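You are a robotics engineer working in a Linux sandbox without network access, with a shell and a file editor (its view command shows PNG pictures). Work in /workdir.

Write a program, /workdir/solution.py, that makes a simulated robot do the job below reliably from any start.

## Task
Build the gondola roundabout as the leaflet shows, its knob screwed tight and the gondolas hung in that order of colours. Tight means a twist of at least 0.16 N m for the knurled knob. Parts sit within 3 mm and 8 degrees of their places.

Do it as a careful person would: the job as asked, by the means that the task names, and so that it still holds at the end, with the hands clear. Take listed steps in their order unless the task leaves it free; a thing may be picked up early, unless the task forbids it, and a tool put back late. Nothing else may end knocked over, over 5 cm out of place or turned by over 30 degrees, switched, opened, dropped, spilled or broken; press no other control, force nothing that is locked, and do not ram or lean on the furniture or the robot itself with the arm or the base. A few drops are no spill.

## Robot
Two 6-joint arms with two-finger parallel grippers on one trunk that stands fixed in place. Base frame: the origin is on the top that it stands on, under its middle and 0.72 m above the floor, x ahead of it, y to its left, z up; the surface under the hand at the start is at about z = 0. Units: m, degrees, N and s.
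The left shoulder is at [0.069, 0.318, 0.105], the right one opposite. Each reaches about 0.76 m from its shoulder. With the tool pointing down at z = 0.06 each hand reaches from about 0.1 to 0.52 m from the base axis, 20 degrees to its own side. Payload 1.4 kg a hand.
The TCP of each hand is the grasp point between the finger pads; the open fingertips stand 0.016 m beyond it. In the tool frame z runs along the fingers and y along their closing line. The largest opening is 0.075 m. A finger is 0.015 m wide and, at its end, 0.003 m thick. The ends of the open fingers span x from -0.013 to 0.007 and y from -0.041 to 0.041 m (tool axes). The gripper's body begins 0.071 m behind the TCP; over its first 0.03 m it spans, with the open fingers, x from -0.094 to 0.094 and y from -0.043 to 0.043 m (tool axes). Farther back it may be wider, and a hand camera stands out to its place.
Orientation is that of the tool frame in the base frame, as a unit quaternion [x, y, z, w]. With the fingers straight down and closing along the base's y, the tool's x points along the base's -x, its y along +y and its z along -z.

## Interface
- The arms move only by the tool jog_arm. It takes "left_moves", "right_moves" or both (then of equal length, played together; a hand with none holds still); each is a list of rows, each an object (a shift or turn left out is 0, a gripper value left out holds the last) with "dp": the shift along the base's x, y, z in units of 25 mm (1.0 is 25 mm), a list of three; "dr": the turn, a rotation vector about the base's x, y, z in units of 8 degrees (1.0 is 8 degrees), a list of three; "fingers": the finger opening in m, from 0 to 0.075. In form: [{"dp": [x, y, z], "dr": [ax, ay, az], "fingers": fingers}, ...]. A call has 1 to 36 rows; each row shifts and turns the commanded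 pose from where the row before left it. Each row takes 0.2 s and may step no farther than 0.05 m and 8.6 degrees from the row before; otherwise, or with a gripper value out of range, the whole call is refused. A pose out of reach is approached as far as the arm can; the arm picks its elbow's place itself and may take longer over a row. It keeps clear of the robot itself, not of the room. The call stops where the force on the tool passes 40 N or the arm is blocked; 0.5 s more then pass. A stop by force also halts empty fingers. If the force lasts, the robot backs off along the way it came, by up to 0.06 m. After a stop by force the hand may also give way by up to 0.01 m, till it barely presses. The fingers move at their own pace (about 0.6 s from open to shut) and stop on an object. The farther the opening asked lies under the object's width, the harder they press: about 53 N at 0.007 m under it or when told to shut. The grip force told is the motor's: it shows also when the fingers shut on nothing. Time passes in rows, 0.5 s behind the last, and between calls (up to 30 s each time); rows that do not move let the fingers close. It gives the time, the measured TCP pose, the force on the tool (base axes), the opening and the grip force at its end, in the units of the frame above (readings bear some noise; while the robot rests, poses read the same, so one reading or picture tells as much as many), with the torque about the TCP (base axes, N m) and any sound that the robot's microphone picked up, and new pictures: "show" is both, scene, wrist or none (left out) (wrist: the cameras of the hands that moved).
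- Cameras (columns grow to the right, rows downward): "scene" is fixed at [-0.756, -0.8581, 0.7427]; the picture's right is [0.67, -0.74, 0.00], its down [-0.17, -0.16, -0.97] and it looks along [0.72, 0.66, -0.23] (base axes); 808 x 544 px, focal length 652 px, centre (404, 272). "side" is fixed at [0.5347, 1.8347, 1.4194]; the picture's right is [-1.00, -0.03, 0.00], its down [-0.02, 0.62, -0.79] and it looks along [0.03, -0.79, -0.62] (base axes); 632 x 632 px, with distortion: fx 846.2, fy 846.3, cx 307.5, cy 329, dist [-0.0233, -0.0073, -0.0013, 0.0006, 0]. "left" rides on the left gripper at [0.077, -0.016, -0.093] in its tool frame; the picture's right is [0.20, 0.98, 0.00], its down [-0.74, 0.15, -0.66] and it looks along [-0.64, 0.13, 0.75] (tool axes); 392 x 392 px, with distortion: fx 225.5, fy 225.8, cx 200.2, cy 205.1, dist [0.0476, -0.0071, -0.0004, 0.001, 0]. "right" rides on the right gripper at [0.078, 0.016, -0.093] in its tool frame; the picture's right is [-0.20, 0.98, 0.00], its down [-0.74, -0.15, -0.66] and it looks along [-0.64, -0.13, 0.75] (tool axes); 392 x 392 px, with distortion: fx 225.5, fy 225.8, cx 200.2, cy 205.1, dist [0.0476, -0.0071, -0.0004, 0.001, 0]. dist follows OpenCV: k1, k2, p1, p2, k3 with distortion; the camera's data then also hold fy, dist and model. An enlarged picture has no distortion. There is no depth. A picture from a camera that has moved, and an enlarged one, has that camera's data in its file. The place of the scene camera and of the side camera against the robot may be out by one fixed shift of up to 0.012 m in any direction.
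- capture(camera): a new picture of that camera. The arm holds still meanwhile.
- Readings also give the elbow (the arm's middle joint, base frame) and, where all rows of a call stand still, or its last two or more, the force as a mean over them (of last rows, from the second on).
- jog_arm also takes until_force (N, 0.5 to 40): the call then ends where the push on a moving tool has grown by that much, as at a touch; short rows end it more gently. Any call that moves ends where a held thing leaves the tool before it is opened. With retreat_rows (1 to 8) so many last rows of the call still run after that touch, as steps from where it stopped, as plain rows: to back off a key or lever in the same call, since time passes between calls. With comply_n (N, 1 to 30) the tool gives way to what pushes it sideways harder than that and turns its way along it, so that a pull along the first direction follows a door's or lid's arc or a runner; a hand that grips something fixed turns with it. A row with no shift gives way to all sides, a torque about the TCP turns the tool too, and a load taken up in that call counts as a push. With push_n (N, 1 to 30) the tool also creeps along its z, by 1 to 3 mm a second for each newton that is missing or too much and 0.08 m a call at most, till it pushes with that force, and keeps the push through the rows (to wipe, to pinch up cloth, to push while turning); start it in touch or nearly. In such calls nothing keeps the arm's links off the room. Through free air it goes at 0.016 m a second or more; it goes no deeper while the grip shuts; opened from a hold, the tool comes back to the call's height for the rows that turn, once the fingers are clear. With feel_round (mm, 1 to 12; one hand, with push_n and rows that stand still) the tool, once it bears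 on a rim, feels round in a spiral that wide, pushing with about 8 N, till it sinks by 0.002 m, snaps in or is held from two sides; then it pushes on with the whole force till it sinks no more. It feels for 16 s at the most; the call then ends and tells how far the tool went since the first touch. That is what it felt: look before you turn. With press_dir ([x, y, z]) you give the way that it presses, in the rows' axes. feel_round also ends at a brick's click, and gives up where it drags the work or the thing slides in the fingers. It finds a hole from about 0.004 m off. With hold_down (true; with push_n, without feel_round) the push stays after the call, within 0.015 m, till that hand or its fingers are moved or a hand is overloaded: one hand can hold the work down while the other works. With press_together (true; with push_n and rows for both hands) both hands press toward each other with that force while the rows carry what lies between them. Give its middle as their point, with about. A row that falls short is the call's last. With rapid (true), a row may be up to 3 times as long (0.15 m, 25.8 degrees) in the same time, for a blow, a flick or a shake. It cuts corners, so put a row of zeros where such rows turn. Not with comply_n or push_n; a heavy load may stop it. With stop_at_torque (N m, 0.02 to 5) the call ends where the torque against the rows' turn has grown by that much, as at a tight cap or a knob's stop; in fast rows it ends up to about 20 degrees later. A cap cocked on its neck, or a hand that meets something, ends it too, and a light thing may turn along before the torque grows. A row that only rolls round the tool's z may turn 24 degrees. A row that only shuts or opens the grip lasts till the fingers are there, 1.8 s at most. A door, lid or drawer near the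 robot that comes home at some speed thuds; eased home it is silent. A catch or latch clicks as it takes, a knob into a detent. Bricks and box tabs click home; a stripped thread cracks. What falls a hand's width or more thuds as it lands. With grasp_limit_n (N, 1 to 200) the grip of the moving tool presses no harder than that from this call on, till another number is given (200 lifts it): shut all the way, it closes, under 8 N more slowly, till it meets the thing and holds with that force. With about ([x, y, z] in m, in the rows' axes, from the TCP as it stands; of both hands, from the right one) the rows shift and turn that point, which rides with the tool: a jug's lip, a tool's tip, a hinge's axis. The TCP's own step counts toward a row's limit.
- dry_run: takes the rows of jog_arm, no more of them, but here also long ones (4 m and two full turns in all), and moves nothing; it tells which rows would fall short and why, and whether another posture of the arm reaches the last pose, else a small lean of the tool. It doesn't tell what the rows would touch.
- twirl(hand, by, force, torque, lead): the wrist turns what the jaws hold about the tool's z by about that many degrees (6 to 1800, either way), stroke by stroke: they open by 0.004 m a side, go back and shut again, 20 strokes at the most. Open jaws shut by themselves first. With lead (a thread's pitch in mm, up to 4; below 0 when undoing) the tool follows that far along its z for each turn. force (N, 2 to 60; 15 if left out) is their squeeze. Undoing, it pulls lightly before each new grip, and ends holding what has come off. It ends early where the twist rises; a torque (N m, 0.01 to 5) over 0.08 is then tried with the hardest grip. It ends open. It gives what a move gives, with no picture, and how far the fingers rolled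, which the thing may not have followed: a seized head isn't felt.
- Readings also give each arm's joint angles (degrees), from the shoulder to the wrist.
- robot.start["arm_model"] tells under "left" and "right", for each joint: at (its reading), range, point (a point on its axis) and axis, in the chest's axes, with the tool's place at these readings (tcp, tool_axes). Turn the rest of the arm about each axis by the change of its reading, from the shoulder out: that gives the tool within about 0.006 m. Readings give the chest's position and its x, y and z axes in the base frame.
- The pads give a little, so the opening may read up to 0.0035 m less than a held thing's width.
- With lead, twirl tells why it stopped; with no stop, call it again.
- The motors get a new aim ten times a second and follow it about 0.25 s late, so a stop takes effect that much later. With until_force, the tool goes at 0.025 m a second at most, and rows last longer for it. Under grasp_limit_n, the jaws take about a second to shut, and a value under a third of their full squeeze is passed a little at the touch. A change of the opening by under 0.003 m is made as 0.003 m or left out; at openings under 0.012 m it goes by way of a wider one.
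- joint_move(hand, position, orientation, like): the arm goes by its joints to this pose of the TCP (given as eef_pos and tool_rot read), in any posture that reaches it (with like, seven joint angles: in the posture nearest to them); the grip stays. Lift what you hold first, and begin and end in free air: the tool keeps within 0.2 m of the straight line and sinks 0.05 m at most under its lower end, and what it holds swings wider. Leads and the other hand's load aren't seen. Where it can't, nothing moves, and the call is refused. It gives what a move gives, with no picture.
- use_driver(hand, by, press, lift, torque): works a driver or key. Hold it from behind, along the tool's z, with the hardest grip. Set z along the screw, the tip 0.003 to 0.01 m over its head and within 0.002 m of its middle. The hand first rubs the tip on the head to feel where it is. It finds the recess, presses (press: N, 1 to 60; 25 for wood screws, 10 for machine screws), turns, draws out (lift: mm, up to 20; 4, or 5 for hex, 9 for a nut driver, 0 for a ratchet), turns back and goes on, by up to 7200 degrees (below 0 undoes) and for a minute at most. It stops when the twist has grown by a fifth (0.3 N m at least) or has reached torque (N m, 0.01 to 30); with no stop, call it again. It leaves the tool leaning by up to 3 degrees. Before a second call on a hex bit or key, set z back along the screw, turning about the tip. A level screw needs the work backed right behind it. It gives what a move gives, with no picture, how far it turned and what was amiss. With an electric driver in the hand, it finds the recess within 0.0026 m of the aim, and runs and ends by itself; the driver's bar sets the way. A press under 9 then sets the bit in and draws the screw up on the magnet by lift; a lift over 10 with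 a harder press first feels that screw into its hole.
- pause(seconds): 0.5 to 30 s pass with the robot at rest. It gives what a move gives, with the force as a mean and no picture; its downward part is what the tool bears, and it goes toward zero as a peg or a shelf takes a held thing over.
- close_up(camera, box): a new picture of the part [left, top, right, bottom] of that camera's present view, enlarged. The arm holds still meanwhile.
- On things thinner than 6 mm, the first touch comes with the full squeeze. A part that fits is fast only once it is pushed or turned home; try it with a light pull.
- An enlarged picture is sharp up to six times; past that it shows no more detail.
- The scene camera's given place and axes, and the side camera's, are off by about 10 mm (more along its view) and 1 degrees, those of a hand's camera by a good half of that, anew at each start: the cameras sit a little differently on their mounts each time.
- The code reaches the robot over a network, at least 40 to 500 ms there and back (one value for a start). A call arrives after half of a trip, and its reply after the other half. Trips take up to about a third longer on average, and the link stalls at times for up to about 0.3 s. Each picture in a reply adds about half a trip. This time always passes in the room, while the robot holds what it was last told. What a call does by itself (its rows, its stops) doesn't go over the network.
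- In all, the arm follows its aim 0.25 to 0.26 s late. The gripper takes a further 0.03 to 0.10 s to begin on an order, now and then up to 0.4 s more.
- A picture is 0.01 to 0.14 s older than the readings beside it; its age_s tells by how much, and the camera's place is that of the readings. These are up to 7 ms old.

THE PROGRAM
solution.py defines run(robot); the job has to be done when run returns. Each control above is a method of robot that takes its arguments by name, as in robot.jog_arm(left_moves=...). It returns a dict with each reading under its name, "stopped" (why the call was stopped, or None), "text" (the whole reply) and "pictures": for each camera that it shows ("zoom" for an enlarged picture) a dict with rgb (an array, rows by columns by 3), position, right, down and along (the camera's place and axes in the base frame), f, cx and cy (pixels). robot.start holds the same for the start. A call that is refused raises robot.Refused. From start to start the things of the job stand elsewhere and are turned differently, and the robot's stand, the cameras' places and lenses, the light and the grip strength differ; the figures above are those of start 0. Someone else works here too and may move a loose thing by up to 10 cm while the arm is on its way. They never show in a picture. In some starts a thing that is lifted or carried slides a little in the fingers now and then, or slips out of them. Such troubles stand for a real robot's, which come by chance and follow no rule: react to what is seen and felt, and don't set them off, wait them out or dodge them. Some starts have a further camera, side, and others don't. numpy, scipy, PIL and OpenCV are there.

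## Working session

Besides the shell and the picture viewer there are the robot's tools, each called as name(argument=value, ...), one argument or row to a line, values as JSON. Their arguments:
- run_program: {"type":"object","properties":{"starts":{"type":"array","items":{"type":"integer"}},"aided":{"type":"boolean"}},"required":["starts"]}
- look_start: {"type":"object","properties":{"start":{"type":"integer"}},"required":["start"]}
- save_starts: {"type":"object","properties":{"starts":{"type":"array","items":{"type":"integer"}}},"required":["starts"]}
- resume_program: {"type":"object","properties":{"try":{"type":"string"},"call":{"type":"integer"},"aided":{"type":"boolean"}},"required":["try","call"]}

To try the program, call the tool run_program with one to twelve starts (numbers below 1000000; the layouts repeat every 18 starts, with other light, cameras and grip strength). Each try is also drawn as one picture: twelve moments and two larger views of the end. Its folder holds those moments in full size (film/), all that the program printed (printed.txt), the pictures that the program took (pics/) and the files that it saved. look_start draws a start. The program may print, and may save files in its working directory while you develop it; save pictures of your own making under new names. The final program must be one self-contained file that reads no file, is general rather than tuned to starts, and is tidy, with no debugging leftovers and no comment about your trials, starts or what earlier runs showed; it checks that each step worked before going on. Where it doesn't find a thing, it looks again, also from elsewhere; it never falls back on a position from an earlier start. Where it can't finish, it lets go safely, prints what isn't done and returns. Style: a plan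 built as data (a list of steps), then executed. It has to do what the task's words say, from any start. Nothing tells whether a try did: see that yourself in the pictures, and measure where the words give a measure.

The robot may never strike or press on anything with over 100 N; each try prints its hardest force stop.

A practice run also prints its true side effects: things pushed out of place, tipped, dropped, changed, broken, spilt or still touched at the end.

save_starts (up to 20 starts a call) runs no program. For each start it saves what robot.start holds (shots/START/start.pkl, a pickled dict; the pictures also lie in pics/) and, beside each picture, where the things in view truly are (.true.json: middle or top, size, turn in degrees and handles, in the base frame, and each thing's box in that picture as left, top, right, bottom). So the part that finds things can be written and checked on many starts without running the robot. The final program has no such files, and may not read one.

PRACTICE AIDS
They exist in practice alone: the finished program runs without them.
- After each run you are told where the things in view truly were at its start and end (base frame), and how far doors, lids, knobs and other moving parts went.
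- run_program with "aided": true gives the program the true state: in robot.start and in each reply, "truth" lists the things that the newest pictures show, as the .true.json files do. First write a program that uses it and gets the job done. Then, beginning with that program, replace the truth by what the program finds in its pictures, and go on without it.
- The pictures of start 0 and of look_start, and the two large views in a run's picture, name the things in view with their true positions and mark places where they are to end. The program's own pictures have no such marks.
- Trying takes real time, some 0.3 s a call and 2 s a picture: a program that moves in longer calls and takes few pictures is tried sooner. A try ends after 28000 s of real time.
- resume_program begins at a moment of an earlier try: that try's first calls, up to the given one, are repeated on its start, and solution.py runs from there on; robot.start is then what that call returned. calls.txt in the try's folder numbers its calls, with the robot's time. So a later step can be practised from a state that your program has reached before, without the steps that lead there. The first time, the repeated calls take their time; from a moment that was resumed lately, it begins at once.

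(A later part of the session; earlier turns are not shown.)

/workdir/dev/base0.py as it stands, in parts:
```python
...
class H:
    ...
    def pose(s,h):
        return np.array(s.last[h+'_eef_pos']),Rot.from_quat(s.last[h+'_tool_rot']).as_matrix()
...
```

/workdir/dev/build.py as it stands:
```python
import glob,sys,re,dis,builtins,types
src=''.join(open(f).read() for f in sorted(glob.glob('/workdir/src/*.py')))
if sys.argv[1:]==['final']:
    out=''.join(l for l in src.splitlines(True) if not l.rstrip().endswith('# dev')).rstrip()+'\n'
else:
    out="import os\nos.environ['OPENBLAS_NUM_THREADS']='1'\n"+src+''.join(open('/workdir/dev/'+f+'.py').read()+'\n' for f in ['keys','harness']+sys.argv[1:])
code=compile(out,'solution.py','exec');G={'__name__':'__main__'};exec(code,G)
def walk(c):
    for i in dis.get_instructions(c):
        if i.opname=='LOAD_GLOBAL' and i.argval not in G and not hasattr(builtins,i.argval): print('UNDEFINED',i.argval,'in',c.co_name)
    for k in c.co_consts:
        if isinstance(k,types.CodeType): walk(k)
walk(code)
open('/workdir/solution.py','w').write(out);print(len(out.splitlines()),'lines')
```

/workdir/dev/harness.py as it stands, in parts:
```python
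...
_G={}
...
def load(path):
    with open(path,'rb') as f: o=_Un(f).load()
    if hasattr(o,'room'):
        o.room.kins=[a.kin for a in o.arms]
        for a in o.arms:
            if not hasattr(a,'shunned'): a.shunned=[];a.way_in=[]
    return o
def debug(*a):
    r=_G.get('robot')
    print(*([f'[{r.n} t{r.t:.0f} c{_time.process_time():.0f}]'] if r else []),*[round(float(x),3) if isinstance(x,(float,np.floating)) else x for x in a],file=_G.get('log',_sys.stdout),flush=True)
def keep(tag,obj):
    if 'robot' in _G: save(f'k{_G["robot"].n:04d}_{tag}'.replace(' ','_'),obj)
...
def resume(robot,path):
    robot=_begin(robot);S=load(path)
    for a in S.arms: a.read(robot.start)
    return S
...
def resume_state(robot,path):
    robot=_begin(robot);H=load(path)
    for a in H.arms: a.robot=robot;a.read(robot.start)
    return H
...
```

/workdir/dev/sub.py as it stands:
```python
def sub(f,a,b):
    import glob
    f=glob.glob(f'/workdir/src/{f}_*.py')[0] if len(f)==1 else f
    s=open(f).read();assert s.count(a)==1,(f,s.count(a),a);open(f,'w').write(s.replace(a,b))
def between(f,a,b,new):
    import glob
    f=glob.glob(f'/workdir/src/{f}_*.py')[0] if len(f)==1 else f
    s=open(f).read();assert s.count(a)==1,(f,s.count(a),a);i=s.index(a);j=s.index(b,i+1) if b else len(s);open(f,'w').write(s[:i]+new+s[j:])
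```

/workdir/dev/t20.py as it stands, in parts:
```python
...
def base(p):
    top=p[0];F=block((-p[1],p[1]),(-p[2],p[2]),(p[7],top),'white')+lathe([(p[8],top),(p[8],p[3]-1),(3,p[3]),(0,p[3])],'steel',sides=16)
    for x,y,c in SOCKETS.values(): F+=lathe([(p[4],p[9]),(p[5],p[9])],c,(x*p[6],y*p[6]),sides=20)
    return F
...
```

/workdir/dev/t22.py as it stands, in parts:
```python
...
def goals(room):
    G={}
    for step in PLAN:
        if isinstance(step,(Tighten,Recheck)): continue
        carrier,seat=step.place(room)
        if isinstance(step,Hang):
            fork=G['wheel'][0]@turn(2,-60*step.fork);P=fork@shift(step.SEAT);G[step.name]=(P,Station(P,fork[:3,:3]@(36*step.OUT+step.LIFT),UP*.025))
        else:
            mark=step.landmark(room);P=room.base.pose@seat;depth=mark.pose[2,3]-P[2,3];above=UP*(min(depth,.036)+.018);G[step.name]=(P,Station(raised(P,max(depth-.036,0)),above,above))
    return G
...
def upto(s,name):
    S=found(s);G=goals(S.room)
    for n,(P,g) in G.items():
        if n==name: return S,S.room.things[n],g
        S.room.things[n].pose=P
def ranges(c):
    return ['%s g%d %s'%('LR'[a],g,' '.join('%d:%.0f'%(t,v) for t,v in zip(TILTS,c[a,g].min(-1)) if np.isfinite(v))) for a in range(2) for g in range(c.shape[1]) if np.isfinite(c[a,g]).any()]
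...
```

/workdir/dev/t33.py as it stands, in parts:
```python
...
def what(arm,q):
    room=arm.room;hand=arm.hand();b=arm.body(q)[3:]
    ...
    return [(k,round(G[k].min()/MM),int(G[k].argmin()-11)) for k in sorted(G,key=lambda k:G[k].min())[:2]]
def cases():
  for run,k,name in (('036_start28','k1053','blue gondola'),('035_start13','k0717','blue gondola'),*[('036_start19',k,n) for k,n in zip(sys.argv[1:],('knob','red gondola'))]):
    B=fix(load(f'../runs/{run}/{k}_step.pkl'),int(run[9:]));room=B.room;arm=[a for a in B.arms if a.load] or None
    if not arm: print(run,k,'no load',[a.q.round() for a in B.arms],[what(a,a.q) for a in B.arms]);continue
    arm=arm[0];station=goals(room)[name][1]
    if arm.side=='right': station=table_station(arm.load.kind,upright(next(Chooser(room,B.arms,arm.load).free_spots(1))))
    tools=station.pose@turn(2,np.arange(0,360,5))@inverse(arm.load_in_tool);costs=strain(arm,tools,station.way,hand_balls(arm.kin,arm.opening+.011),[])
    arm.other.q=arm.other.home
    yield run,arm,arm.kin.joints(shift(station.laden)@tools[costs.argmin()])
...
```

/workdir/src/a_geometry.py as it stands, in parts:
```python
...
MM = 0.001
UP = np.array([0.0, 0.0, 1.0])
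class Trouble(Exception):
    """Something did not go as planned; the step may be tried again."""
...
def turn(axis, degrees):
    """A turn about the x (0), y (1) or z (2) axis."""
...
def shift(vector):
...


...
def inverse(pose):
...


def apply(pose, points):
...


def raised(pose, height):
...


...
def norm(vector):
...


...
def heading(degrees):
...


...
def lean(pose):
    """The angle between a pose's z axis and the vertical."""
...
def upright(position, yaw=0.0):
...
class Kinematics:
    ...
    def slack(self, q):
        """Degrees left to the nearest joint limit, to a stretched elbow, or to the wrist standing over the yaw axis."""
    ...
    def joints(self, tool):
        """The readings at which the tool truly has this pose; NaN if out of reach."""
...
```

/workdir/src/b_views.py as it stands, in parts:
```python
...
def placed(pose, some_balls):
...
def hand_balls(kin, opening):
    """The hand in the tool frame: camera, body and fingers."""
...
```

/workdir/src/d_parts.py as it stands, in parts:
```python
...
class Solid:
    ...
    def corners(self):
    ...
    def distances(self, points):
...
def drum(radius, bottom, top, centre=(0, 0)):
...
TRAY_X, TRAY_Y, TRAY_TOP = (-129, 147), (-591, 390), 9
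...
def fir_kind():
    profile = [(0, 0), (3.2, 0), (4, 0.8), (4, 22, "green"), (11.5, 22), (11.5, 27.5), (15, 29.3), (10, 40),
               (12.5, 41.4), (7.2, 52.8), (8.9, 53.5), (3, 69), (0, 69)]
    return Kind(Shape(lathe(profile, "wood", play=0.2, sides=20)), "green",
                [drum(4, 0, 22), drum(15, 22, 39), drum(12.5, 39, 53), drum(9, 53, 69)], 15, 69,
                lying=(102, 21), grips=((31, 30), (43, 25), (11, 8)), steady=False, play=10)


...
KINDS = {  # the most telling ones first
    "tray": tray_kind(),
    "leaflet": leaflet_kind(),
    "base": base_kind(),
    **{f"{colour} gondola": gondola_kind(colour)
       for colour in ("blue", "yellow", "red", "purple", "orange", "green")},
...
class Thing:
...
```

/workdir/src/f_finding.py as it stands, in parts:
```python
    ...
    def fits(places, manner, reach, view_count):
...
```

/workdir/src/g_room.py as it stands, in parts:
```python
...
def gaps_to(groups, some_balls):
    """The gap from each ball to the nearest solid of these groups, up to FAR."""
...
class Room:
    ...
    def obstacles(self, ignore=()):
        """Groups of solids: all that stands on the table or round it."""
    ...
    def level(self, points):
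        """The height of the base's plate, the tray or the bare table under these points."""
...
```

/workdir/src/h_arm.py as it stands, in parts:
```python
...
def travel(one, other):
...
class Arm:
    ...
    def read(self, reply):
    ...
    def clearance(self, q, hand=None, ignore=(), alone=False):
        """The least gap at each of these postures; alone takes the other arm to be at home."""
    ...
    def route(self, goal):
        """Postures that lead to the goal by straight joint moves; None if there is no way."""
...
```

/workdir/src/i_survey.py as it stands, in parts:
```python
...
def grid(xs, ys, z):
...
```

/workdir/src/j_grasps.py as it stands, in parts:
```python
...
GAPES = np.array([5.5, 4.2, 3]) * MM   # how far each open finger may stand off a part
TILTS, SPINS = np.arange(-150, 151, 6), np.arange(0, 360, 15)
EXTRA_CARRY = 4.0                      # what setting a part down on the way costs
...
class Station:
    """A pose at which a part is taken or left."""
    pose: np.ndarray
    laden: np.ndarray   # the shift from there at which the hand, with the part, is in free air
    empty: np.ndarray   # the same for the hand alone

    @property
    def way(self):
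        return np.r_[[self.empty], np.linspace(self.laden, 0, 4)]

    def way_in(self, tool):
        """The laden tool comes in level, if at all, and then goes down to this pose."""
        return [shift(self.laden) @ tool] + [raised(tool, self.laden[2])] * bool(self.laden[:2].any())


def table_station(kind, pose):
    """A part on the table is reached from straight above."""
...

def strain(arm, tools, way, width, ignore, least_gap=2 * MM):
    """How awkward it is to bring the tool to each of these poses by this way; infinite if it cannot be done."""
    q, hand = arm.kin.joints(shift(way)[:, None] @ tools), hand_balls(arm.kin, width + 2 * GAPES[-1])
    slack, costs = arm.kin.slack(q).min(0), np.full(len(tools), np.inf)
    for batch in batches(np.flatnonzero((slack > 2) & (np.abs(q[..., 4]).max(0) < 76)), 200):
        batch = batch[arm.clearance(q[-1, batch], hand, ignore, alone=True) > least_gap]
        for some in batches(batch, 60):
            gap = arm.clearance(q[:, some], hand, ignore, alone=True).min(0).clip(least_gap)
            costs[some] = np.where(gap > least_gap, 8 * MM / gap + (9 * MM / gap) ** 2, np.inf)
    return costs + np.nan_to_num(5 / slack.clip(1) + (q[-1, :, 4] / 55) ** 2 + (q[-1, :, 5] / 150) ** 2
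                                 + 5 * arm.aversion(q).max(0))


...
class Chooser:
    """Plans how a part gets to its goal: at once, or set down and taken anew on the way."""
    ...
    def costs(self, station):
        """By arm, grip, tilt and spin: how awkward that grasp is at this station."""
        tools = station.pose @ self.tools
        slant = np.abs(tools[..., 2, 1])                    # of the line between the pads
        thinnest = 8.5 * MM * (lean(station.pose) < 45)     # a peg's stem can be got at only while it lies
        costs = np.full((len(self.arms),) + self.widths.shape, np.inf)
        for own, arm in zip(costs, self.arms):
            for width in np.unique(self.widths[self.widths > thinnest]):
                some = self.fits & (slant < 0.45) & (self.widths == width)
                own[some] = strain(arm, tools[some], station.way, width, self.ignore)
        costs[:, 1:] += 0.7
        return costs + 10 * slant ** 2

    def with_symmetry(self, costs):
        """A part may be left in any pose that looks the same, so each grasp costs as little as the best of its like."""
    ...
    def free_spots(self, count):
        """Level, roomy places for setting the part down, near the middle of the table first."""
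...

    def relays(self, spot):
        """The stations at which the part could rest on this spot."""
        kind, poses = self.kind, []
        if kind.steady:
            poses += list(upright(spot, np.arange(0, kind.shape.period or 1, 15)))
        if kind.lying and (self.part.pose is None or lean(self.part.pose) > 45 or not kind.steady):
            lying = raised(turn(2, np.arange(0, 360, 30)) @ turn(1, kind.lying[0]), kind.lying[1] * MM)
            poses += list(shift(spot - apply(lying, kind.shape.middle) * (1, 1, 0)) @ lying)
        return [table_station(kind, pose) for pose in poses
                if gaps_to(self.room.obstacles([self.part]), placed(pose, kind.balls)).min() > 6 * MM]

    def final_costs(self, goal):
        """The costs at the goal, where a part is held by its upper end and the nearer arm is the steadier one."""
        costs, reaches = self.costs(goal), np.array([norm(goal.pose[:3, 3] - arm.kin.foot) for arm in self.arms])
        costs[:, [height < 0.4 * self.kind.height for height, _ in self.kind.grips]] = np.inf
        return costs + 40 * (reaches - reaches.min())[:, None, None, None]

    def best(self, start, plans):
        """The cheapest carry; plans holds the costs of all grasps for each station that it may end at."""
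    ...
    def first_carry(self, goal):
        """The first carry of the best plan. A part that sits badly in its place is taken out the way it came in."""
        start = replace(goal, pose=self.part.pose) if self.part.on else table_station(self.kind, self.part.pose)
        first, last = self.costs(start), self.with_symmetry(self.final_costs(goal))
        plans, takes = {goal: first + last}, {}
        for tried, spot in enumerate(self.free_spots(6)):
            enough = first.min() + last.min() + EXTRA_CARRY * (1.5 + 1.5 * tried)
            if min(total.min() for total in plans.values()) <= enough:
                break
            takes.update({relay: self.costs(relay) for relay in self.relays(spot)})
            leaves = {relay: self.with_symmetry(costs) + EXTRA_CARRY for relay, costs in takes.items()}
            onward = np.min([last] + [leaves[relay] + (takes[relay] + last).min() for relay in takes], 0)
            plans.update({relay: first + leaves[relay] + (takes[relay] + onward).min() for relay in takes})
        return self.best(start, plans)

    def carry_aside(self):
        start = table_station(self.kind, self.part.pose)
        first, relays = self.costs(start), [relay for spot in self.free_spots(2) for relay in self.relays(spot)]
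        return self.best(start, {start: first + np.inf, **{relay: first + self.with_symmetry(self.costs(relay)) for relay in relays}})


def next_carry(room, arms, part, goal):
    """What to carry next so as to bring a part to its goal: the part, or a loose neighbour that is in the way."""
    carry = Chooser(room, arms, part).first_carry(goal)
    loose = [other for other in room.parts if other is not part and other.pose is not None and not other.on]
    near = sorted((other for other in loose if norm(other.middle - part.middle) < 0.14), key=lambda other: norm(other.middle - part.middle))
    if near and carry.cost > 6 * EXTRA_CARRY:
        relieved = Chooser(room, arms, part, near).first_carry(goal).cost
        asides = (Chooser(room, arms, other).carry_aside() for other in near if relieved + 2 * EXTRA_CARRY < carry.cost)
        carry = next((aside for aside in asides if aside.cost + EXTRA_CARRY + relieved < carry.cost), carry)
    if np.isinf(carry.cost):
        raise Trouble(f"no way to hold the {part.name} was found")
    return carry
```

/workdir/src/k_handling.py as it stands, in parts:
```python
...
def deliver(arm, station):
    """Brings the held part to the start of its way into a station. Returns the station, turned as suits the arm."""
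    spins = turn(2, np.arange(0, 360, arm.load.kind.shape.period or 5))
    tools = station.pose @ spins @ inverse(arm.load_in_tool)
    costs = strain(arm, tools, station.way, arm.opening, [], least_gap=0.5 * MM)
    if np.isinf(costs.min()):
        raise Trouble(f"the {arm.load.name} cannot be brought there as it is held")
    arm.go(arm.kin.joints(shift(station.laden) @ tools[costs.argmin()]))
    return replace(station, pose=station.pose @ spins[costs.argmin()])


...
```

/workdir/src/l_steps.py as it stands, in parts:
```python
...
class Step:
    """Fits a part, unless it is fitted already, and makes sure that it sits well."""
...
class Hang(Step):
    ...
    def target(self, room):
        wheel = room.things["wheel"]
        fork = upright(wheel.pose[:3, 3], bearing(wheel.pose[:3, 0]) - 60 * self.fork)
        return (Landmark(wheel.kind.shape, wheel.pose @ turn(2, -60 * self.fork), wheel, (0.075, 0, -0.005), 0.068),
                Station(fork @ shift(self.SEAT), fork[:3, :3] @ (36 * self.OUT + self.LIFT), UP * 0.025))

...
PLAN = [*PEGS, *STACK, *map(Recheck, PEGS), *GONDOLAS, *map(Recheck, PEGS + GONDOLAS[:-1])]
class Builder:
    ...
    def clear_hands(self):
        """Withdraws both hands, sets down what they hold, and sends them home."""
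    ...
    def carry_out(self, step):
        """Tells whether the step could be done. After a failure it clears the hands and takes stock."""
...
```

```bash
cd /workdir/dev; cat > e4.py <<'EOF'
from sub import *
sub('j','''    empty: np.ndarray   # the same for the hand alone
''','''    empty: np.ndarray   # the same for the hand alone
    give: float = 0.0   # how far what carries the part there yields to the fingertips
''')
sub('j','''def strain(arm, tools, way, width, ignore, least_gap=2 * MM):
    """How awkward it is to bring the tool to each of these poses by this way; infinite if it cannot be done."""
    q, hand = arm.kin.joints(shift(way)[:, None] @ tools), hand_balls(arm.kin, width + 2 * GAPES[-1])
''','''def strain(arm, tools, station, width, ignore, least_gap=2 * MM):
    """How awkward it is to bring the tool to each of these poses at a station; infinite if it cannot be done."""
    q, hand = arm.kin.joints(shift(station.way)[:, None] @ tools), hand_balls(arm.kin, width + 2 * GAPES[-1])
    hand[hand[:, 3] < 4 * MM, 3] -= station.give
''')
sub('j','tools[some], station.way, width','tools[some], station, width')
sub('k','strain(arm, tools, station.way,','strain(arm, tools, station,')
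sub('l','(36 * self.OUT + self.LIFT), UP * 0.025))','(36 * self.OUT + self.LIFT), UP * 0.025, give=6 * MM))')
sub('t22.py','UP*.025))','UP*.025,.006))')
sub('t33.py','strain(arm,tools,station.way,hand_balls(arm.kin,arm.opening+.011),[])','strain(arm,tools,station,arm.opening,[],.0005)')
EOF
python e4.py; cat > t39.py <<'EOF'
from t33 import *
def why(S,part,station,tilts,n=3):
    C=Chooser(S.room,S.arms,part)
    for arm in S.arms:
      for g in range(len(C.tools)):
        tools=(station.pose@C.tools[g]);q=arm.kin.joints(shift(station.way)[:,None,None]@tools)
        sl=arm.kin.slack(q).min(0);ok=(sl>2)&(np.abs(q[...,4]).max(0)<76)&C.fits[g]&(np.abs(tools[...,2,1])<.45)&((TILTS>=tilts[0])&(TILTS<=tilts[1]))[:,None]
        arm.opening=C.widths[g].max()+.006;arm.other.q=arm.other.home;R=[]
        for i,j in zip(*np.nonzero(ok)):
            c=arm.clearance(q[:,i,j],None,[part]);R.append((c.min(),i,j,c.argmin()))
        p,part.pose=part.pose,None
        for c,i,j,k in sorted(R,reverse=True)[:n]: print('  ',arm.side,g,'gap %.1f tilt %d spin %d way %d slack %.0f'%(c/MM,TILTS[i],SPINS[j],k,sl[i,j]),q[k,i,j].round(),what(arm,q[k,i,j]))
        part.pose=p
if __name__=='__main__':
  for s,name in ((5,'fir 2'),(11,'fir 2'),(14,'fir 2')):
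    S,part,goal=upto(s,name);room=S.room;C=Chooser(room,S.arms,part);st=table_station(part.kind,part.pose)
    print(s,name,part.pose[:3,3],part.pose[:3,2],'goal',goal.pose[:3,3],'\n goal',ranges(C.final_costs(goal)),'\n start',ranges(C.costs(st)))
    for spot in C.free_spots(3):
        rs=C.relays(spot);print(' spot',spot,len(rs),rs and [r[:200] for r in ranges(np.min([np.where(np.abs(TILTS)[:,None]<75,C.costs(r),np.inf) for r in rs],0))])
EOF
python t39.py
```

```text
5 fir 2 [0.469 0.326 0.021] [ 0.978  0.034 -0.208] goal [0.35  0.276 0.018] 
 goal ['L g0 -42:21 -36:3 -30:2 -24:2 -18:2 -12:2 -6:2 0:1 6:1 12:1 18:1 24:1 30:1 36:2 42:2 48:2 54:3 60:15', 'R g0 48:16'] 
 start ['L g0 108:3 114:2 120:2 126:2 132:2 138:2', 'L g2 126:2 132:2 138:2']
 spot [0.26  0.01  0.009] 12 ['L g0 -72:1 -66:1 -60:1 -54:2 -48:7 66:3 72:2', 'R g0 -72:1 -66:1 -60:1 -54:2 -48:7 66:3 72:2']
 spot [0.35  0.01  0.009] 12 ['L g0 -72:1 -66:1 -60:1 -54:3 66:3 72:2', 'R g0 -72:1 -66:1 -60:1 -54:3 66:3 72:2']
 spot [ 0.2   -0.06   0.009] 12 ['L g0 -72:1 -66:1 -60:1 -54:1 -48:6 66:3 72:2', 'R g0 -72:1 -66:1 -60:1 -54:2 -48:7 66:3 72:2']
11 fir 2 [0.451 0.564 0.021] [ 0.974  0.085 -0.208] goal [0.339 0.271 0.018] 
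 goal ['L g0 -42:20 -36:2 -30:2 -24:2 -18:2 -12:2 -6:2 0:1 6:1 12:1 18:1 24:1 30:1 36:2 42:2 48:2 54:4 60:16', 'R g0 48:16'] 
 start ['L g0 114:3 120:1 126:1 132:1 138:1 144:3', 'L g2 126:2 132:2 138:2 144:2 150:5']
 spot [0.26  0.01  0.009] 12 ['L g0 -72:1 -66:1 -60:1 -54:3 66:3 72:2', 'R g0 -72:1 -66:1 -60:1 -54:3 66:3 72:2']
 spot [0.35  0.    0.009] 12 ['L g0 -72:1 -66:1 -60:1 -54:3 66:3 72:2', 'R g0 -72:1 -66:1 -60:1 -54:3 66:4 72:3']
 spot [ 0.19  -0.05   0.009] 12 ['L g0 -72:1 -66:1 -60:1 -54:1 -48:6 66:3 72:2', 'R g0 -72:1 -66:1 -60:1 -54:1 -48:7 66:3 72:2']
14 fir 2 [0.375 0.628 0.019] [ 0.     0.984 -0.18 ] goal [0.433 0.269 0.018] 
 goal ['L g0 -48:6 -42:3 -36:2 -30:2 -24:2 -18:2 -12:2 -6:2 0:2 6:1 12:1 18:1 24:1 30:1 36:2 42:2 48:2 54:5 60:13'] 
 start ['L g0 132:3 138:6 144:17', 'L g2 126:3 132:3']
 spot [ 0.28  -0.04   0.009] 12 ['L g0 -72:1 -66:1 -60:1 -54:1 -48:6 60:4 66:2 72:2', 'R g0 -72:1 -66:1 -60:1 -54:1 -48:6 60:4 66:2 72:2']
 spot [ 0.37  -0.04   0.009] 12 ['L g0 -72:1 -66:1 -60:1 -54:3 66:4 72:2', 'R g0 -72:1 -66:1 -60:1 -54:3 66:3 72:2']
 spot [0.17 0.02 0.  ] 12 ['L g0 -72:1 -66:1 -60:1 -54:3 72:3', 'R g0 -72:1 -66:1 -60:1 -54:3 72:2']
```

```bash
cd /workdir/dev; python - <<'EOF'
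from sub import *
sub('d','drum(15, 22, 39), drum(12.5, 39, 53)','drum(15, 22, 32), drum(12.5, 32, 53)')
sub('d','(43, 25)','(43.5, 25)')
EOF
python t39.py | cut -c1-330 | head -5;  (timeout 500 python t22.py 0 2 4 6 8 10 12 14 16 > /tmp/a.txt 2>&1 &  timeout 500 python t22.py 5 11 3 1 7 9 13 15 17 > /tmp/b.txt 2>&1; wait); cat /tmp/a.txt /tmp/b.txt | sed 's/ gondola//g'
```

```text
5 fir 2 [0.469 0.326 0.021] [ 0.978  0.034 -0.208] goal [0.35  0.276 0.018] 
 goal ['L g0 -42:21 -36:3 -30:2 -24:2 -18:2 -12:2 -6:2 0:1 6:1 12:1 18:1 24:1 30:1 36:2 42:2 48:2 54:3 60:15', 'L g1 -36:3 -30:2 -24:2 -18:2 -12:2 -6:2 0:2 6:1 12:1 18:1 24:1 30:1 36:1 42:1 48:2 54:3 60:3', 'R g0 48:16', 'R g1 48:16 54:17'] 
 start ['L g0 108:3 114:2 120:2 126:2 132:2 138:2', 'L g1 108:4 114:4 120:4', 'L g2 126:2 132:2 138:2']
 spot [0.26  0.01  0.009] 12 ['L g0 -72:1 -66:1 -60:1 -54:2 -48:7 66:3 72:2', 'L g1 -72:2 -66:2 -60:2 -54:2 -48:25 66:5 72:3', 'R g0 -72:1 -66:1 -60:1 -54:2 -48:7 66:3 72:2', 'R g1 -72:2 -66:2 -60:2 -54:2 -48:25 66:5 72:3']
 spot [0.35  0.01  0.009] 12 ['L g0 -72:1 -66:1 -60:1 -54:3 66:3 72:2', 'L g1 -72:2 -66:2 -60:2 -54:4 66:5 72:3', 'R g0 -72:1 -66:1 -60:1 -54:3 66:3 72:2', 'R g1 -72:2 -66:2 -60:2 -54:4 72:5']
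0 51s purple lg1/120:13(2) l72:4(1)
2 58s short sleeve r-108:12(2) l90:4(2) | wheel r18:9(1) l48:3(2) | knob r0:10(2) l42:3(1) | blue lg1/114:13(2) l72:4(1) | purple lg1/126:14(2) l72:6(3)
4 57s short sleeve r12:9(1) l42:3(1) | wheel r42:11(1) | knob r6:10(1) l42:3(2) | red lg2/120:14(2) l54:5(3) | purple lg2/120:13(2) l72:5(2)
6 46s red lg1/132:15(4) l72:4(2) | orange lg1/120:14(2) l66:6(2)
8 46s ring r-12:11(2) l36:3(2) | red lg2/120:12(2) l60:4(2)
10 44s knob r6:9(1) l36:3(1) | orange lg1/126:14(2) l72:6(3)
12 48s wheel r42:11(1) | knob r-6:10(2) l48:3(1)
14 53s fir 2 l132:20(3) lg1/-54:11(4) | ring r-6:11(2) l42:3(2)
16 30s 
5 100s fir 2 NONE | ring r6:10(2) l42:3(2) | knob r-18:11(2) l42:3(2) | orange lg1/102:13(2) l66:5(2)
11 64s fir 2 NONE | ring r-12:12(2) l36:3(2) | knob r-6:10(2) l36:3(2)
3 42s knob r-30:11(2) l36:3(2)
1 50s knob r0:10(1) l30:3(2) | orange lg2/102:14(3) l66:5(1)
7 50s short sleeve r-18:20(12) l42:3(1) | wheel r12:9(1) l48:3(1) | knob r0:9(1) l42:3(1) | blue lg1/120:13(2) l72:5(2)
9 39s blue lg1/120:14(2) l72:5(2)
13 46s short sleeve r12:9(1) l42:3(1) | wheel r42:11(1)
15 42s ring r-18:13(3) l36:3(2) | knob r0:10(2) l36:3(2) | orange lg1/108:15(2) l72:7(4)
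17 47s blue lg2/126:14(2) l72:5(2)
```

```bash
cd /workdir/dev; python - <<'EOF'
from sub import *
between('j','''    def free_spots(self, count):''','''        for _ in range(count):''','''    def free_spots(self, count):
        """Level, roomy places for setting the part down, near the middle of the table first.

        A peg may also be laid on the base's plate, where the hand can come at it from lower down.
        """
        radius, round_about = max(self.kind.shape.reach, 0.03), heading(np.arange(0, 360, 30))
        places = grid(np.arange(0.16, 0.45, 0.008), np.arange(-0.35, 0.6, 0.008), 0.0)
        under, beside = (self.room.level(places[:, None] + round_about * r) for r in (min(radius + 0.01, 0.055), radius + 0.01))
        places[:, 2] = under.min(1).clip(0, TRAY_TOP * MM if self.kind.steady else None)
        space = np.min([solid.distances(places + UP * 0.015) + (solid.corners[:, 2].max() < places[:, 2] + 4 * MM)
                        for group in self.room.obstacles([self.part]) for solid in group], 0)
        worth = np.minimum(space - radius, 0.05) - 0.15 * norm(places - (0.26, 0.02, 0)) + 3 * places[:, 2]
        worth[(np.maximum(under, beside).max(1) > places[:, 2]) | (space < 0.92 * radius + 0.006)] = -np.inf
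''')
EOF
python t39.py | cut -c1-230 | grep spot;  (timeout 500 python t22.py 5 14 > /tmp/a.txt 2>&1 &  timeout 500 python t22.py 11  > /tmp/b.txt 2>&1; wait); cat /tmp/a.txt /tmp/b.txt | sed 's/ gondola//g'
```

```text
 spot [0.248 0.146 0.03 ] 0 []
 spot [0.328 0.242 0.03 ] 0 []
 spot [0.256 0.01  0.009] 12 ['L g0 -72:1 -66:1 -60:1 -54:1 -48:7 66:3 72:2', 'L g1 -72:2 -66:2 -60:2 -54:2 -48:25 66:5 72:3', 'R g0 -72:1 -66:1 -60:1 -54:1 -48:7 66:3 72:2', 'R g1 -72:2 -66:2 -60:2 -54:2 -48:25 66:5 72:3']
 spot [0.312 0.242 0.03 ] 0 []
 spot [0.232 0.146 0.03 ] 0 []
 spot [0.256 0.002 0.009] 12 ['L g0 -72:1 -66:1 -60:1 -54:3 66:3 72:2', 'L g1 -72:2 -66:2 -60:2 -54:3 -48:26 66:5 72:3', 'R g0 -72:1 -66:1 -60:1 -54:3 66:3 72:2', 'R g1 -72:2 -66:2 -60:2 -54:3 -48:26 66:5 72:3']
 spot [0.336 0.138 0.03 ] 0 []
 spot [0.408 0.242 0.03 ] 0 []
 spot [0.312 0.226 0.03 ] 0 []
5 83s fir 2 NONE | ring r6:10(2) l42:3(2) | wheel r12:8(1) l42:2(1) | knob r-18:11(2) l42:3(2) | orange lg1/102:13(2) l66:5(1)
14 45s fir 2 l132:20(3) lg1/-54:11(4) | ring r-6:11(2) l42:3(2)
11 70s fir 2 NONE | ring r-12:11(2) l36:3(2) | knob r-6:10(2) l36:3(2)
```

```bash
cd /workdir/dev; python - <<'EOF'
from sub import *
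sub('j','placed(pose, kind.balls)).min() > 6 * MM]','placed(raised(pose, 8 * MM), kind.balls)).min() > 6 * MM]')
EOF
python t39.py | cut -c1-230 | grep spot;  (timeout 500 python t22.py 5 14 > /tmp/a.txt 2>&1 &  timeout 500 python t22.py 11  > /tmp/b.txt 2>&1; wait); cat /tmp/a.txt /tmp/b.txt | sed 's/ gondola//g'
```

```text
 spot [0.248 0.146 0.03 ] 12 ['L g0 -72:4 -66:12 -60:4 -54:4 72:16', 'L g1 -72:11 -66:9 -60:9 -54:11', 'R g0 -72:3 -66:4 -60:3 -54:3 -48:3 -42:23', 'R g1 -72:7 -66:8 -60:8 -54:8 -48:8']
 spot [0.328 0.242 0.03 ] 12 ['L g0 -72:3 -66:4 -60:4 -54:5 -48:22 -42:22 66:11 72:5', 'L g1 -72:7 -66:8 -60:8 72:10']
 spot [0.256 0.01  0.009] 12 ['L g0 -72:1 -66:1 -60:1 -54:1 -48:7 66:3 72:2', 'L g1 -72:2 -66:2 -60:2 -54:2 -48:25 66:5 72:3', 'R g0 -72:1 -66:1 -60:1 -54:1 -48:7 66:3 72:2', 'R g1 -72:2 -66:2 -60:2 -54:2 -48:25 66:5 72:3']
 spot [0.312 0.242 0.03 ] 12 ['L g0 -72:3 -66:3 -60:4 -54:4 -48:4 -42:24', 'L g1 -72:7 -66:8 -60:8 -54:8 -48:8', 'R g0 -66:23']
 spot [0.232 0.146 0.03 ] 12 ['L g0 -72:5 -66:16 -60:4 -54:4 72:6', 'L g1 -72:9 -66:9 -60:9 -54:9', 'R g0 -72:4 -66:6 -60:3 -54:3 -48:4 -42:23', 'R g1 -72:9 -66:8 -60:8 -54:8 -48:8']
 spot [0.256 0.002 0.009] 12 ['L g0 -72:1 -66:1 -60:1 -54:3 66:3 72:2', 'L g1 -72:2 -66:2 -60:2 -54:3 -48:26 66:5 72:3', 'R g0 -72:1 -66:1 -60:1 -54:3 66:3 72:2', 'R g1 -72:2 -66:2 -60:2 -54:3 -48:26 66:5 72:3']
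 spot [0.336 0.138 0.03 ] 12 ['L g0 -72:6 -66:4 -60:4 -54:4', 'L g1 -72:9 -66:9 -60:16 -54:17 -48:21 -42:16', 'R g0 -72:5 -66:3 -60:4 -54:4 -48:4 -42:25 66:7 72:6', 'R g1 -72:8 -66:8 -60:9 -54:9 -48:9 54:12 60:11 66:10 72:10']
 spot [0.408 0.242 0.03 ] 12 ['L g0 -72:4 -66:4 -60:4 -54:22', 'L g1 -72:7 -66:8 -60:8']
 spot [0.312 0.226 0.03 ] 12 ['L g0 -72:8 -66:3 -60:3 -54:4 -48:4 -42:4 60:6 66:5 72:5', 'L g1 -72:8 -66:20 -60:9 -54:10 -48:10 -42:9 60:12 66:11 72:10', 'R g0 -54:4 -48:4 -42:4', 'R g1 -60:9 -54:9 -48:9 -42:9']
5 79s fir 2 l108:30(3) lg1/60:20(17) | ring r6:10(2) l42:3(2) | wheel r12:8(1) l42:2(1) | knob r-18:11(2) l42:3(2) | orange lg1/102:13(2) l66:5(1)
14 47s fir 2 lg2/126:27(3) lg2/-114:17(3) l-42:8(4) | ring r-6:11(2) l42:3(2)
11 113s fir 2 l126:59(1) l-102:52(2) ASIDE purple l30:1(0) l-48:7(4) | ring r-12:12(2) l36:3(2) | knob r-6:11(2) l36:3(2)
```

```bash
cd /workdir/dev; cat > t40.py <<'EOF'
from t39 import *
for s in (5,11):
    S,part,goal=upto(s,'fir 2');print(s)
    why(S,part,goal,(-54,-54),2);why(S,part,goal,(66,66),2)
for s in range(18):
    out=[]
    for name in ('blue flag','red flag','fir 1','fir 2'):
        S,part,goal=upto(s,name);loose=[p for p in S.room.parts if p.kind.steady]
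        o=[]
        for ign in ((),loose):
            c=Chooser(S.room,S.arms,part,ign).final_costs(goal).min((0,1,3));t=TILTS[c<c.min()+8];o.append('%d..%d'%(t.min(),t.max()))
        out.append(name+' '+'/'.join(o))
    print(s,S.room.base.pose[:2,3],' | '.join(out),flush=True)
EOF
timeout 570 python t40.py
```

```text
5
   left 0 gap -19.6 tilt -54 spin 255 way 4 slack 12 [-37.  29. 112.  70.  47.  56.] [('base', -20, 66), ('fir 1', -12, -1)]
   left 0 gap -19.6 tilt -54 spin 240 way 4 slack 29 [-39.  18. 127.  52.  51.  75.] [('base', -20, 66), ('fir 1', 0, -1)]
   left 1 gap -7.1 tilt -54 spin 255 way 4 slack 9 [-37.  28. 111.  73.  47.  56.] [('base', -7, 66), ('fir 1', -7, -1)]
   left 1 gap -13.1 tilt -54 spin 240 way 0 slack 26 [-39.  12. 123.  62.  51.  75.] [('base', -13, 112), ('fir 1', 20, 19)]
   left 0 gap -11.8 tilt 66 spin 330 way 4 slack 11 [ 15. -25. 164. -13. -42.  23.] [('floor', -12, 6), ('long sleeve', -5, 6)]
   left 0 gap -11.9 tilt 66 spin 315 way 4 slack 21 [ 21. -15. 154.   3. -58.  44.] [('floor', -12, 6), ('long sleeve', -1, 6)]
   left 1 gap 0.5 tilt 66 spin 300 way 4 slack 21 [ 24.  -3. 136.  37. -67.  76.] [('floor', 1, 6), ('purple gondola', 14, 22)]
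   left 1 gap -1.4 tilt 66 spin 315 way 3 slack 23 [ 21. -19. 150.  10. -58.  44.] [('long sleeve', -1, 6), ('floor', 11, 6)]
   right 0 gap -23.4 tilt 66 spin 105 way 4 slack 14 [ 54.  56.  58.  15.  44. -27.] [('base', -23, 6), ('floor', -13, 6)]
   right 0 gap -27.8 tilt 66 spin 60 way 4 slack 28 [ 65.  44.  83. -10.  -5.   3.] [('base', -28, 6), ('floor', -12, 6)]
   right 1 gap -20.7 tilt 66 spin 15 way 4 slack 6 [ 75.  61.  45.  29. -53.  36.] [('base', -21, 6), ('floor', 1, 6)]
   right 1 gap -20.7 tilt 66 spin 105 way 4 slack 13 [ 54.  56.  56.  18.  44. -27.] [('base', -21, 6), ('fir 1', -5, 6)]
11
   left 0 gap -17.2 tilt -54 spin 120 way 4 slack 27 [ 30.   8. 141.  34. -54. -91.] [('purple gondola', -17, 13), ('red gondola', -2, -1)]
   left 0 gap -17.9 tilt -54 spin 105 way 4 slack 25 [ 29.  21. 125.  56. -52. -68.] [('purple gondola', -18, 17), ('red gondola', -7, 24)]
   left 1 gap -8.5 tilt -54 spin 255 way 4 slack 11 [-38.  27. 113.  71.  48.  54.] [('fir 1', -8, -1), ('base', -7, 66)]
   left 1 gap -11.0 tilt -54 spin 105 way 4 slack 23 [ 29.  19. 124.  59. -52. -68.] [('purple gondola', -11, 17), ('red gondola', 2, 24)]
   left 0 gap -12.2 tilt 66 spin 330 way 4 slack 11 [ 15. -27. 164. -11. -41.  22.] [('floor', -12, 6), ('purple gondola', 2, 22)]
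   left 0 gap -12.3 tilt 66 spin 315 way 4 slack 21 [ 22. -16. 154.   4. -57.  43.] [('floor', -12, 6), ('purple gondola', -10, 22)]
   left 1 gap 0.3 tilt 66 spin 330 way 4 slack 13 [ 15. -30. 162.  -6. -41.  22.] [('floor', 0, 6), ('long sleeve', 8, 6)]
   left 1 gap 0.2 tilt 66 spin 315 way 4 slack 23 [ 22. -18. 152.   8. -57.  43.] [('floor', 0, 6), ('purple gondola', 2, 70)]
   right 0 gap -23.4 tilt 66 spin 105 way 4 slack 19 [ 55.  51.  66.   4.  46. -25.] [('base', -23, 6), ('floor', -13, 6)]
   right 0 gap -27.8 tilt 66 spin 60 way 4 slack 30 [ 66.  41.  87. -17.  -4.   4.] [('base', -28, 6), ('floor', -12, 6)]
   right 1 gap -20.7 tilt 66 spin 105 way 4 slack 18 [ 55.  50.  65.   6.  46. -25.] [('base', -21, 6), ('fir 1', -5, 6)]
   right 1 gap -20.7 tilt 66 spin 15 way 4 slack 8 [ 76.  58.  47.  25. -51.  39.] [('base', -21, 6), ('floor', 0, 6)]
0 [0.309 0.347] blue flag -48..36/-48..36 | red flag -66..48/-66..48 | fir 1 -54..60/-54..60 | fir 2 -48..60/-54..60
1 [0.257 0.196] blue flag -48..60/-48..60 | red flag -48..24/-48..24 | fir 1 -54..60/-54..60 | fir 2 -42..60/-54..60
2 [0.357 0.15 ] blue flag -66..72/-66..72 | red flag -48..72/-66..72 | fir 1 -54..60/-54..60 | fir 2 -54..60/-54..60
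3 [0.267 0.193] blue flag -48..60/-48..60 | red flag -24..18/-24..18 | fir 1 -54..60/-54..60 | fir 2 -48..60/-54..60
4 [0.315 0.142] blue flag -60..72/-60..72 | red flag -48..54/-48..54 | fir 1 -54..60/-54..60 | fir 2 -54..60/-54..60
5 [0.273 0.197] blue flag -48..66/-48..66 | red flag -30..24/-30..24 | fir 1 -54..60/-54..60 | fir 2 -36..60/-54..60
6 [0.368 0.29 ] blue flag -48..72/-48..72 | red flag -48..72/-48..72 | fir 1 -54..60/-54..60 | fir 2 -48..60/-54..60
7 [0.35  0.147] blue flag -66..72/-66..72 | red flag -42..72/-66..72 | fir 1 -54..60/-54..60 | fir 2 -30..60/-54..60
8 [0.362 0.196] blue flag -60..72/-60..72 | red flag -48..66/-60..66 | fir 1 -54..60/-54..60 | fir 2 -36..60/-54..60
9 [0.26  0.199] blue flag -48..60/-48..60 | red flag -30..24/-30..24 | fir 1 -48..60/-54..60 | fir 2 -54..60/-54..60
10 [0.362 0.198] blue flag -60..72/-60..72 | red flag -48..72/-60..72 | fir 1 -54..60/-54..60 | fir 2 -54..60/-54..60
11 [0.26  0.193] blue flag -48..60/-48..60 | red flag -36..24/-36..24 | fir 1 -54..60/-54..60 | fir 2 -42..60/-54..60
12 [0.314 0.147] blue flag -60..72/-60..72 | red flag -48..54/-66..54 | fir 1 -54..60/-54..60 | fir 2 -30..60/-54..60
13 [0.307 0.145] blue flag -48..72/-48..72 | red flag -42..54/-66..54 | fir 1 -54..60/-54..60 | fir 2 -48..60/-54..60
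14 [0.355 0.192] blue flag -54..72/-54..72 | red flag -42..66/-60..66 | fir 1 -42..60/-54..60 | fir 2 -54..54/-54..60
15 [0.267 0.148] blue flag -30..66/-30..66 | red flag -54..48/-60..48 | fir 1 -54..60/-54..60 | fir 2 -54..60/-54..60
16 [0.292 0.349] blue flag -48..36/-48..36 | red flag -48..60/-48..60 | fir 1 -54..60/-54..60 | fir 2 -54..60/-54..60
17 [0.304 0.347] blue flag -48..36/-48..36 | red flag -66..48/-66..48 | fir 1 -54..60/-54..60 | fir 2 -48..60/-54..60
```

```bash
cd /workdir/dev; python - <<'EOF'
from sub import *
between('j','''    def free_spots(self, count):''','''        for _ in range(count):''','''    def free_spots(self, count):
        """Level, roomy places for setting the part down, near the middle of the table first."""
        radius, round_about = max(self.kind.shape.reach, 0.03), heading(np.arange(0, 360, 30))
        places = grid(np.arange(0.16, 0.45, 0.01), np.arange(-0.35, 0.6, 0.01), 0.0)
        under, beside = (self.room.level(places[:, None] + round_about * r) for r in (min(radius + 0.012, 0.055), radius + 0.012))
        places[:, 2] = under.min(1).clip(0, TRAY_TOP * MM)
        space = np.min([solid.distances(places + UP * 0.015) for group in self.room.obstacles([self.part]) for solid in group], 0)
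        worth = np.minimum(space - radius, 0.05) - 0.15 * norm(places - (0.26, 0.02, 0)) + places[:, 2]
        worth[(np.maximum(under, beside).max(1) > places[:, 2]) | (space < 0.92 * radius + 0.006)] = -np.inf
''')
between('j','''    def relays(self, spot):''','''    def final_costs''','''    def relays(self, spot):
        """The stations at which the part could rest on this spot, the safest first."""
        kind = self.kind
        poses = list(upright(spot, np.arange(0, kind.shape.period or 1, max(kind.shape.period // 4, 1))))
        if kind.lying and (self.part.pose is None or lean(self.part.pose) > 45 or not kind.steady):
            lying = raised(turn(2, np.arange(0, 360, 30)) @ turn(1, kind.lying[0]), kind.lying[1] * MM)
            poses += list(shift(spot - apply(lying, kind.shape.middle) * (1, 1, 0)) @ lying)
        return sorted((table_station(kind, pose) for pose in poses
                       if gaps_to(self.room.obstacles([self.part]), placed(pose, kind.balls)).min() > 6 * MM), key=self.toll)

    def toll(self, relay):
        """What it costs to set the part down there: a peg that is stood on the table may topple."""
        return EXTRA_CARRY * (1 if self.kind.steady or lean(relay.pose) > 45 else 8)

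''')
sub('j','''        for tried, spot in enumerate(self.free_spots(6)):
            enough = first.min() + last.min() + EXTRA_CARRY * (1.5 + 1.5 * tried)
''','''        for spot, detours in zip(self.free_spots(5), (1.5, 3, 6, 15, 30)):
            enough = first.min() + last.min() + detours * EXTRA_CARRY
''')
sub('j','self.with_symmetry(costs) + EXTRA_CARRY for','self.with_symmetry(costs) + self.toll(relay) for')
between('j','''    def carry_aside(self):''',None,'''    def carry_aside(self):
        start = table_station(self.kind, self.part.pose)
        first, relays = self.costs(start), [relay for spot in self.free_spots(2) for relay in self.relays(spot)]
        plans = {relay: first + self.with_symmetry(self.costs(relay)) + self.toll(relay) for relay in relays}
        return self.best(start, plans or {start: first + np.inf})


def next_carry(room, arms, part, goal):
    """What to carry next so as to bring a part to its goal: the part, or a loose neighbour that is in the way."""
    def distance(other):
        return min(norm(other.middle - part.middle), norm(other.middle - goal.pose[:3, 3]))

    def cost_without(others):
        return Chooser(room, arms, part, others).first_carry(goal).cost + 1.5 * EXTRA_CARRY * len(others)

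    carry = Chooser(room, arms, part).first_carry(goal)
    near = [other for other in room.parts if other is not part and other.pose is not None and not other.on and distance(other) < 0.2]
    if near and carry.cost > 6 * EXTRA_CARRY:
        cost = cost_without(near)
        for other in sorted(near, key=distance, reverse=True):
            fewer = [one for one in near if one is not other]
            if cost - 1.5 * EXTRA_CARRY * len(fewer) < carry.cost:
                cost, near = min((cost, near), (cost_without(fewer), fewer), key=lambda choice: choice[0])
        if cost < carry.cost:
            asides = [Chooser(room, arms, other).carry_aside() for other in near]
            carry = min([carry, *asides], key=lambda one: one.cost)
    if np.isinf(carry.cost):
        raise Trouble(f"no way to hold the {part.name} was found")
    return carry


''')
EOF
grep -n "period" ../src/c_shapes.py; (timeout 500 python t22.py 5 14 > /tmp/a.txt 2>&1 &  timeout 500 python t22.py 11  > /tmp/b.txt 2>&1; wait); cat /tmp/a.txt /tmp/b.txt | sed 's/ gondola//g'
```

```text
38:    def __init__(self, faces, period=0):
39:        self.period = period   # it looks the same after this turn about z; 0 if it is round
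5 55s fir 2 ASIDE purple l30:5(0) l108:16(3) lg1/-54:7(3) | ring r6:11(2) l42:3(2) | wheel r18:9(1) l48:3(2) | knob r-18:11(2) l42:3(2) | orange lg1/102:13(2) l66:5(2)
14 23s fir 2 l132:20(3) lg1/-54:11(4) | ring r-6:11(2) l42:3(2)
11 52s fir 2 ASIDE purple l30:5(0) l120:15(1) lg1/-54:7(3) | ring r-12:12(2) l42:3(2) | knob r-6:11(2) l36:3(2)
```

```bash
cd /workdir/dev; python - <<'EOF'
from sub import *
between('t33.py',"    for p in (arm.q,goal): print('  esc'",None,'''    for _ in range(3):
        t=time.time();r=arm.route(goal);P=r and np.array([arm.q,*r])
        print(r and (len(r),travel(P[1:],P[:-1]).sum().round(2),travel(P[0],P[-1]).round(2),(arm.clearance(P)/MM).round()),time.time()-t)
''')
EOF
timeout 550 python t33.py k0493 k0864
```

```text
036_start28 [ 15. -14. 121.  39. -10.  10.] [-28.   4.  90.  59. -24.  33.] [('tray', 40, -11), ('base', 40, -11)] [('wheel', 14, 136), ('knob', 36, 6)]
[ 40.  37.  30.  22.  13.   6.  -4.  -4.  -2.  -1.  -5.  -5.  -6.  -5. -11.  -9.  -5.  -3.  -2.   0.   1.   1.   6.  14.] 0.022282838821411133
(3, np.float64(0.61), np.float64(0.37), array([40., 40., 40., 14.])) 2.2397942543029785
(3, np.float64(0.74), np.float64(0.37), array([40., 40., 40., 14.])) 1.243579387664795
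(3, np.float64(0.55), np.float64(0.37), array([40., 40., 38., 14.])) 1.9001076221466064
035_start13 [27. 15. 89. 44. -5. 12.] [-44.   5.  87.  60. -14.  28.] [('tray', 27, 169), ('purple gondola', 28, 126)] [('wheel', 15, 132), ('knob', 36, 6)]
[27.  9.  1.  1. 14. 32. 40. 40. 40. 40. 40. 40. 38. 32. 23. 26. 24.  3. -1. -0. 16. 14.  5. 15.] 0.018704891204833984
(4, np.float64(0.71), np.float64(0.47), array([27., 40., 40., 40., 15.])) 3.490905284881592
(2, np.float64(0.92), np.float64(0.47), array([27., 40., 15.])) 2.00105619430542
(3, np.float64(0.66), np.float64(0.47), array([27., 40., 40., 15.])) 1.4520297050476074
036_start19 [133. -25. 139.  66.   0. -46.] [55. 32. 75. 73.  1. 13.] [('guard', 16, -11), ('fix-1', 39, 6)] [('wheel', 19, 20), ('tray', 40, -11)]
[ 18.  24.  32.  18.   0. -17. -35. -51. -68. -64. -48. -44. -25. -10.   3.  20.  36.  40.  37.  26.  14.  -2.  -5.  19.] 0.011613130569458008
(3, np.float64(1.07), np.float64(0.75), array([18., 40., 40., 19.])) 1.3622007369995117
(4, np.float64(1.01), np.float64(0.75), array([18., 40., 33., 40., 19.])) 2.043689012527466
(3, np.float64(0.97), np.float64(0.75), array([18., 40., 40., 19.])) 2.517221212387085
036_start19 [ 21. -23. 126.  45. -19.  30.] [-45. -52. 120.  81.  19. -29.] [('tray', 34, 138), ('wheel', 40, 10)] [('wheel', 14, 140), ('red flag', 28, 137)]
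[34. 31. 26. 22. 12.  6. -1. -3. -4. -5. -5. -4. -3. -3. -2.  1.  0. -2. -3. -0.  0.  3.  9. 14.] 0.014444589614868164
(4, np.float64(0.59), np.float64(0.53), array([34., 23., 17., 20., 14.])) 3.9293768405914307
(2, np.float64(0.57), np.float64(0.53), array([34., 40., 14.])) 5.922959089279175
(4, np.float64(0.74), np.float64(0.53), array([34., 40., 40., 18., 14.])) 9.31732964515686
```

```bash
cd /workdir
grep "=====" runs/036_start28/log.txt | cut -c1-110; cat > dev/x16.py <<'EOF'
def fix(B,s):
    r=B.room;F_=load(f'/workdir/dev/found{s%18}.pkl').room
    if not hasattr(r,'leaflet'): r.leaflet=r.things['leaflet']=Thing('leaflet',KINDS['leaflet'],r.tray.pose@inverse(F_.tray.pose)@F_.leaflet.pose)
    return B
def run(robot):
    folder,n,first,last=open('/workdir/dev/resume.txt').read().split()
    b=fix(resume_state(robot,f'/workdir/runs/{folder}/k{int(n):04d}_step.pkl'),int(folder[9:]));_G['robot'].n=int(n)
    try:
        for step in PLAN[int(first):int(last)]:
            if not b.carry_out(step): break
        b.clear_hands()
    except Exception: debug(_tb.format_exc())
    keep('end',b)
Step.attempts=2
EOF
python dev/build.py x16
```

```text
[146 t383 c60] ===== Plug(name='blue flag', socket='near right') 0
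[161 t423 c60] ===== Plug(name='blue flag', socket='near right') 1
[261 t641 c77] ===== Plug(name='red flag', socket='near left') 0
[294 t692 c79] ===== Plug(name='fir 1', socket='far right') 0
[329 t741 c83] ===== Plug(name='fir 2', socket='far left') 0
[360 t792 c87] ===== SlideOnMast(name='house', height=21, yaw=0) 0
[373 t814 c88] ===== SlideOnMast(name='house', height=21, yaw=0) 1
[472 t1022 c96] ===== SlideOnMast(name='roof', height=51, yaw=0) 0
[504 t1082 c99] ===== SlideOnMast(name='long sleeve', height=73, yaw=0) 0
[536 t1140 c102] ===== SlideOnMast(name='short sleeve', height=109, yaw=0) 0
[581 t1215 c106] ===== SlideOnMast(name='ring', height=133, yaw=0) 0
[614 t1272 c108] ===== SlideOnMast(name='wheel', height=142, yaw=-90) 0
[665 t1362 c117] ===== StartOnThread(name='knob', height=174.5, yaw=0) 0
[716 t1452 c123] ===== Tighten(name='knob', height=166, twist=0.16) 0
[1041 t2024 c134] ===== Hang(name='blue gondola', fork=0) 0
[1053 t2047 c148] ===== Hang(name='blue gondola', fork=0) 1
[1168 t2296 c163] ===== Hang(name='yellow gondola', fork=1) 0
[1213 t2371 c170] ===== Hang(name='red gondola', fork=2) 0
[1253 t2433 c177] ===== Hang(name='purple gondola', fork=3) 0
[1297 t2490 c184] ===== Hang(name='orange gondola', fork=4) 0
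[1385 t2660 c207] ===== Hang(name='green gondola', fork=5) 0
2706 lines
```

```bash
cd /workdir; echo "036_start28 665 10 99" > dev/resume.txt
```

```text
(no output)
```

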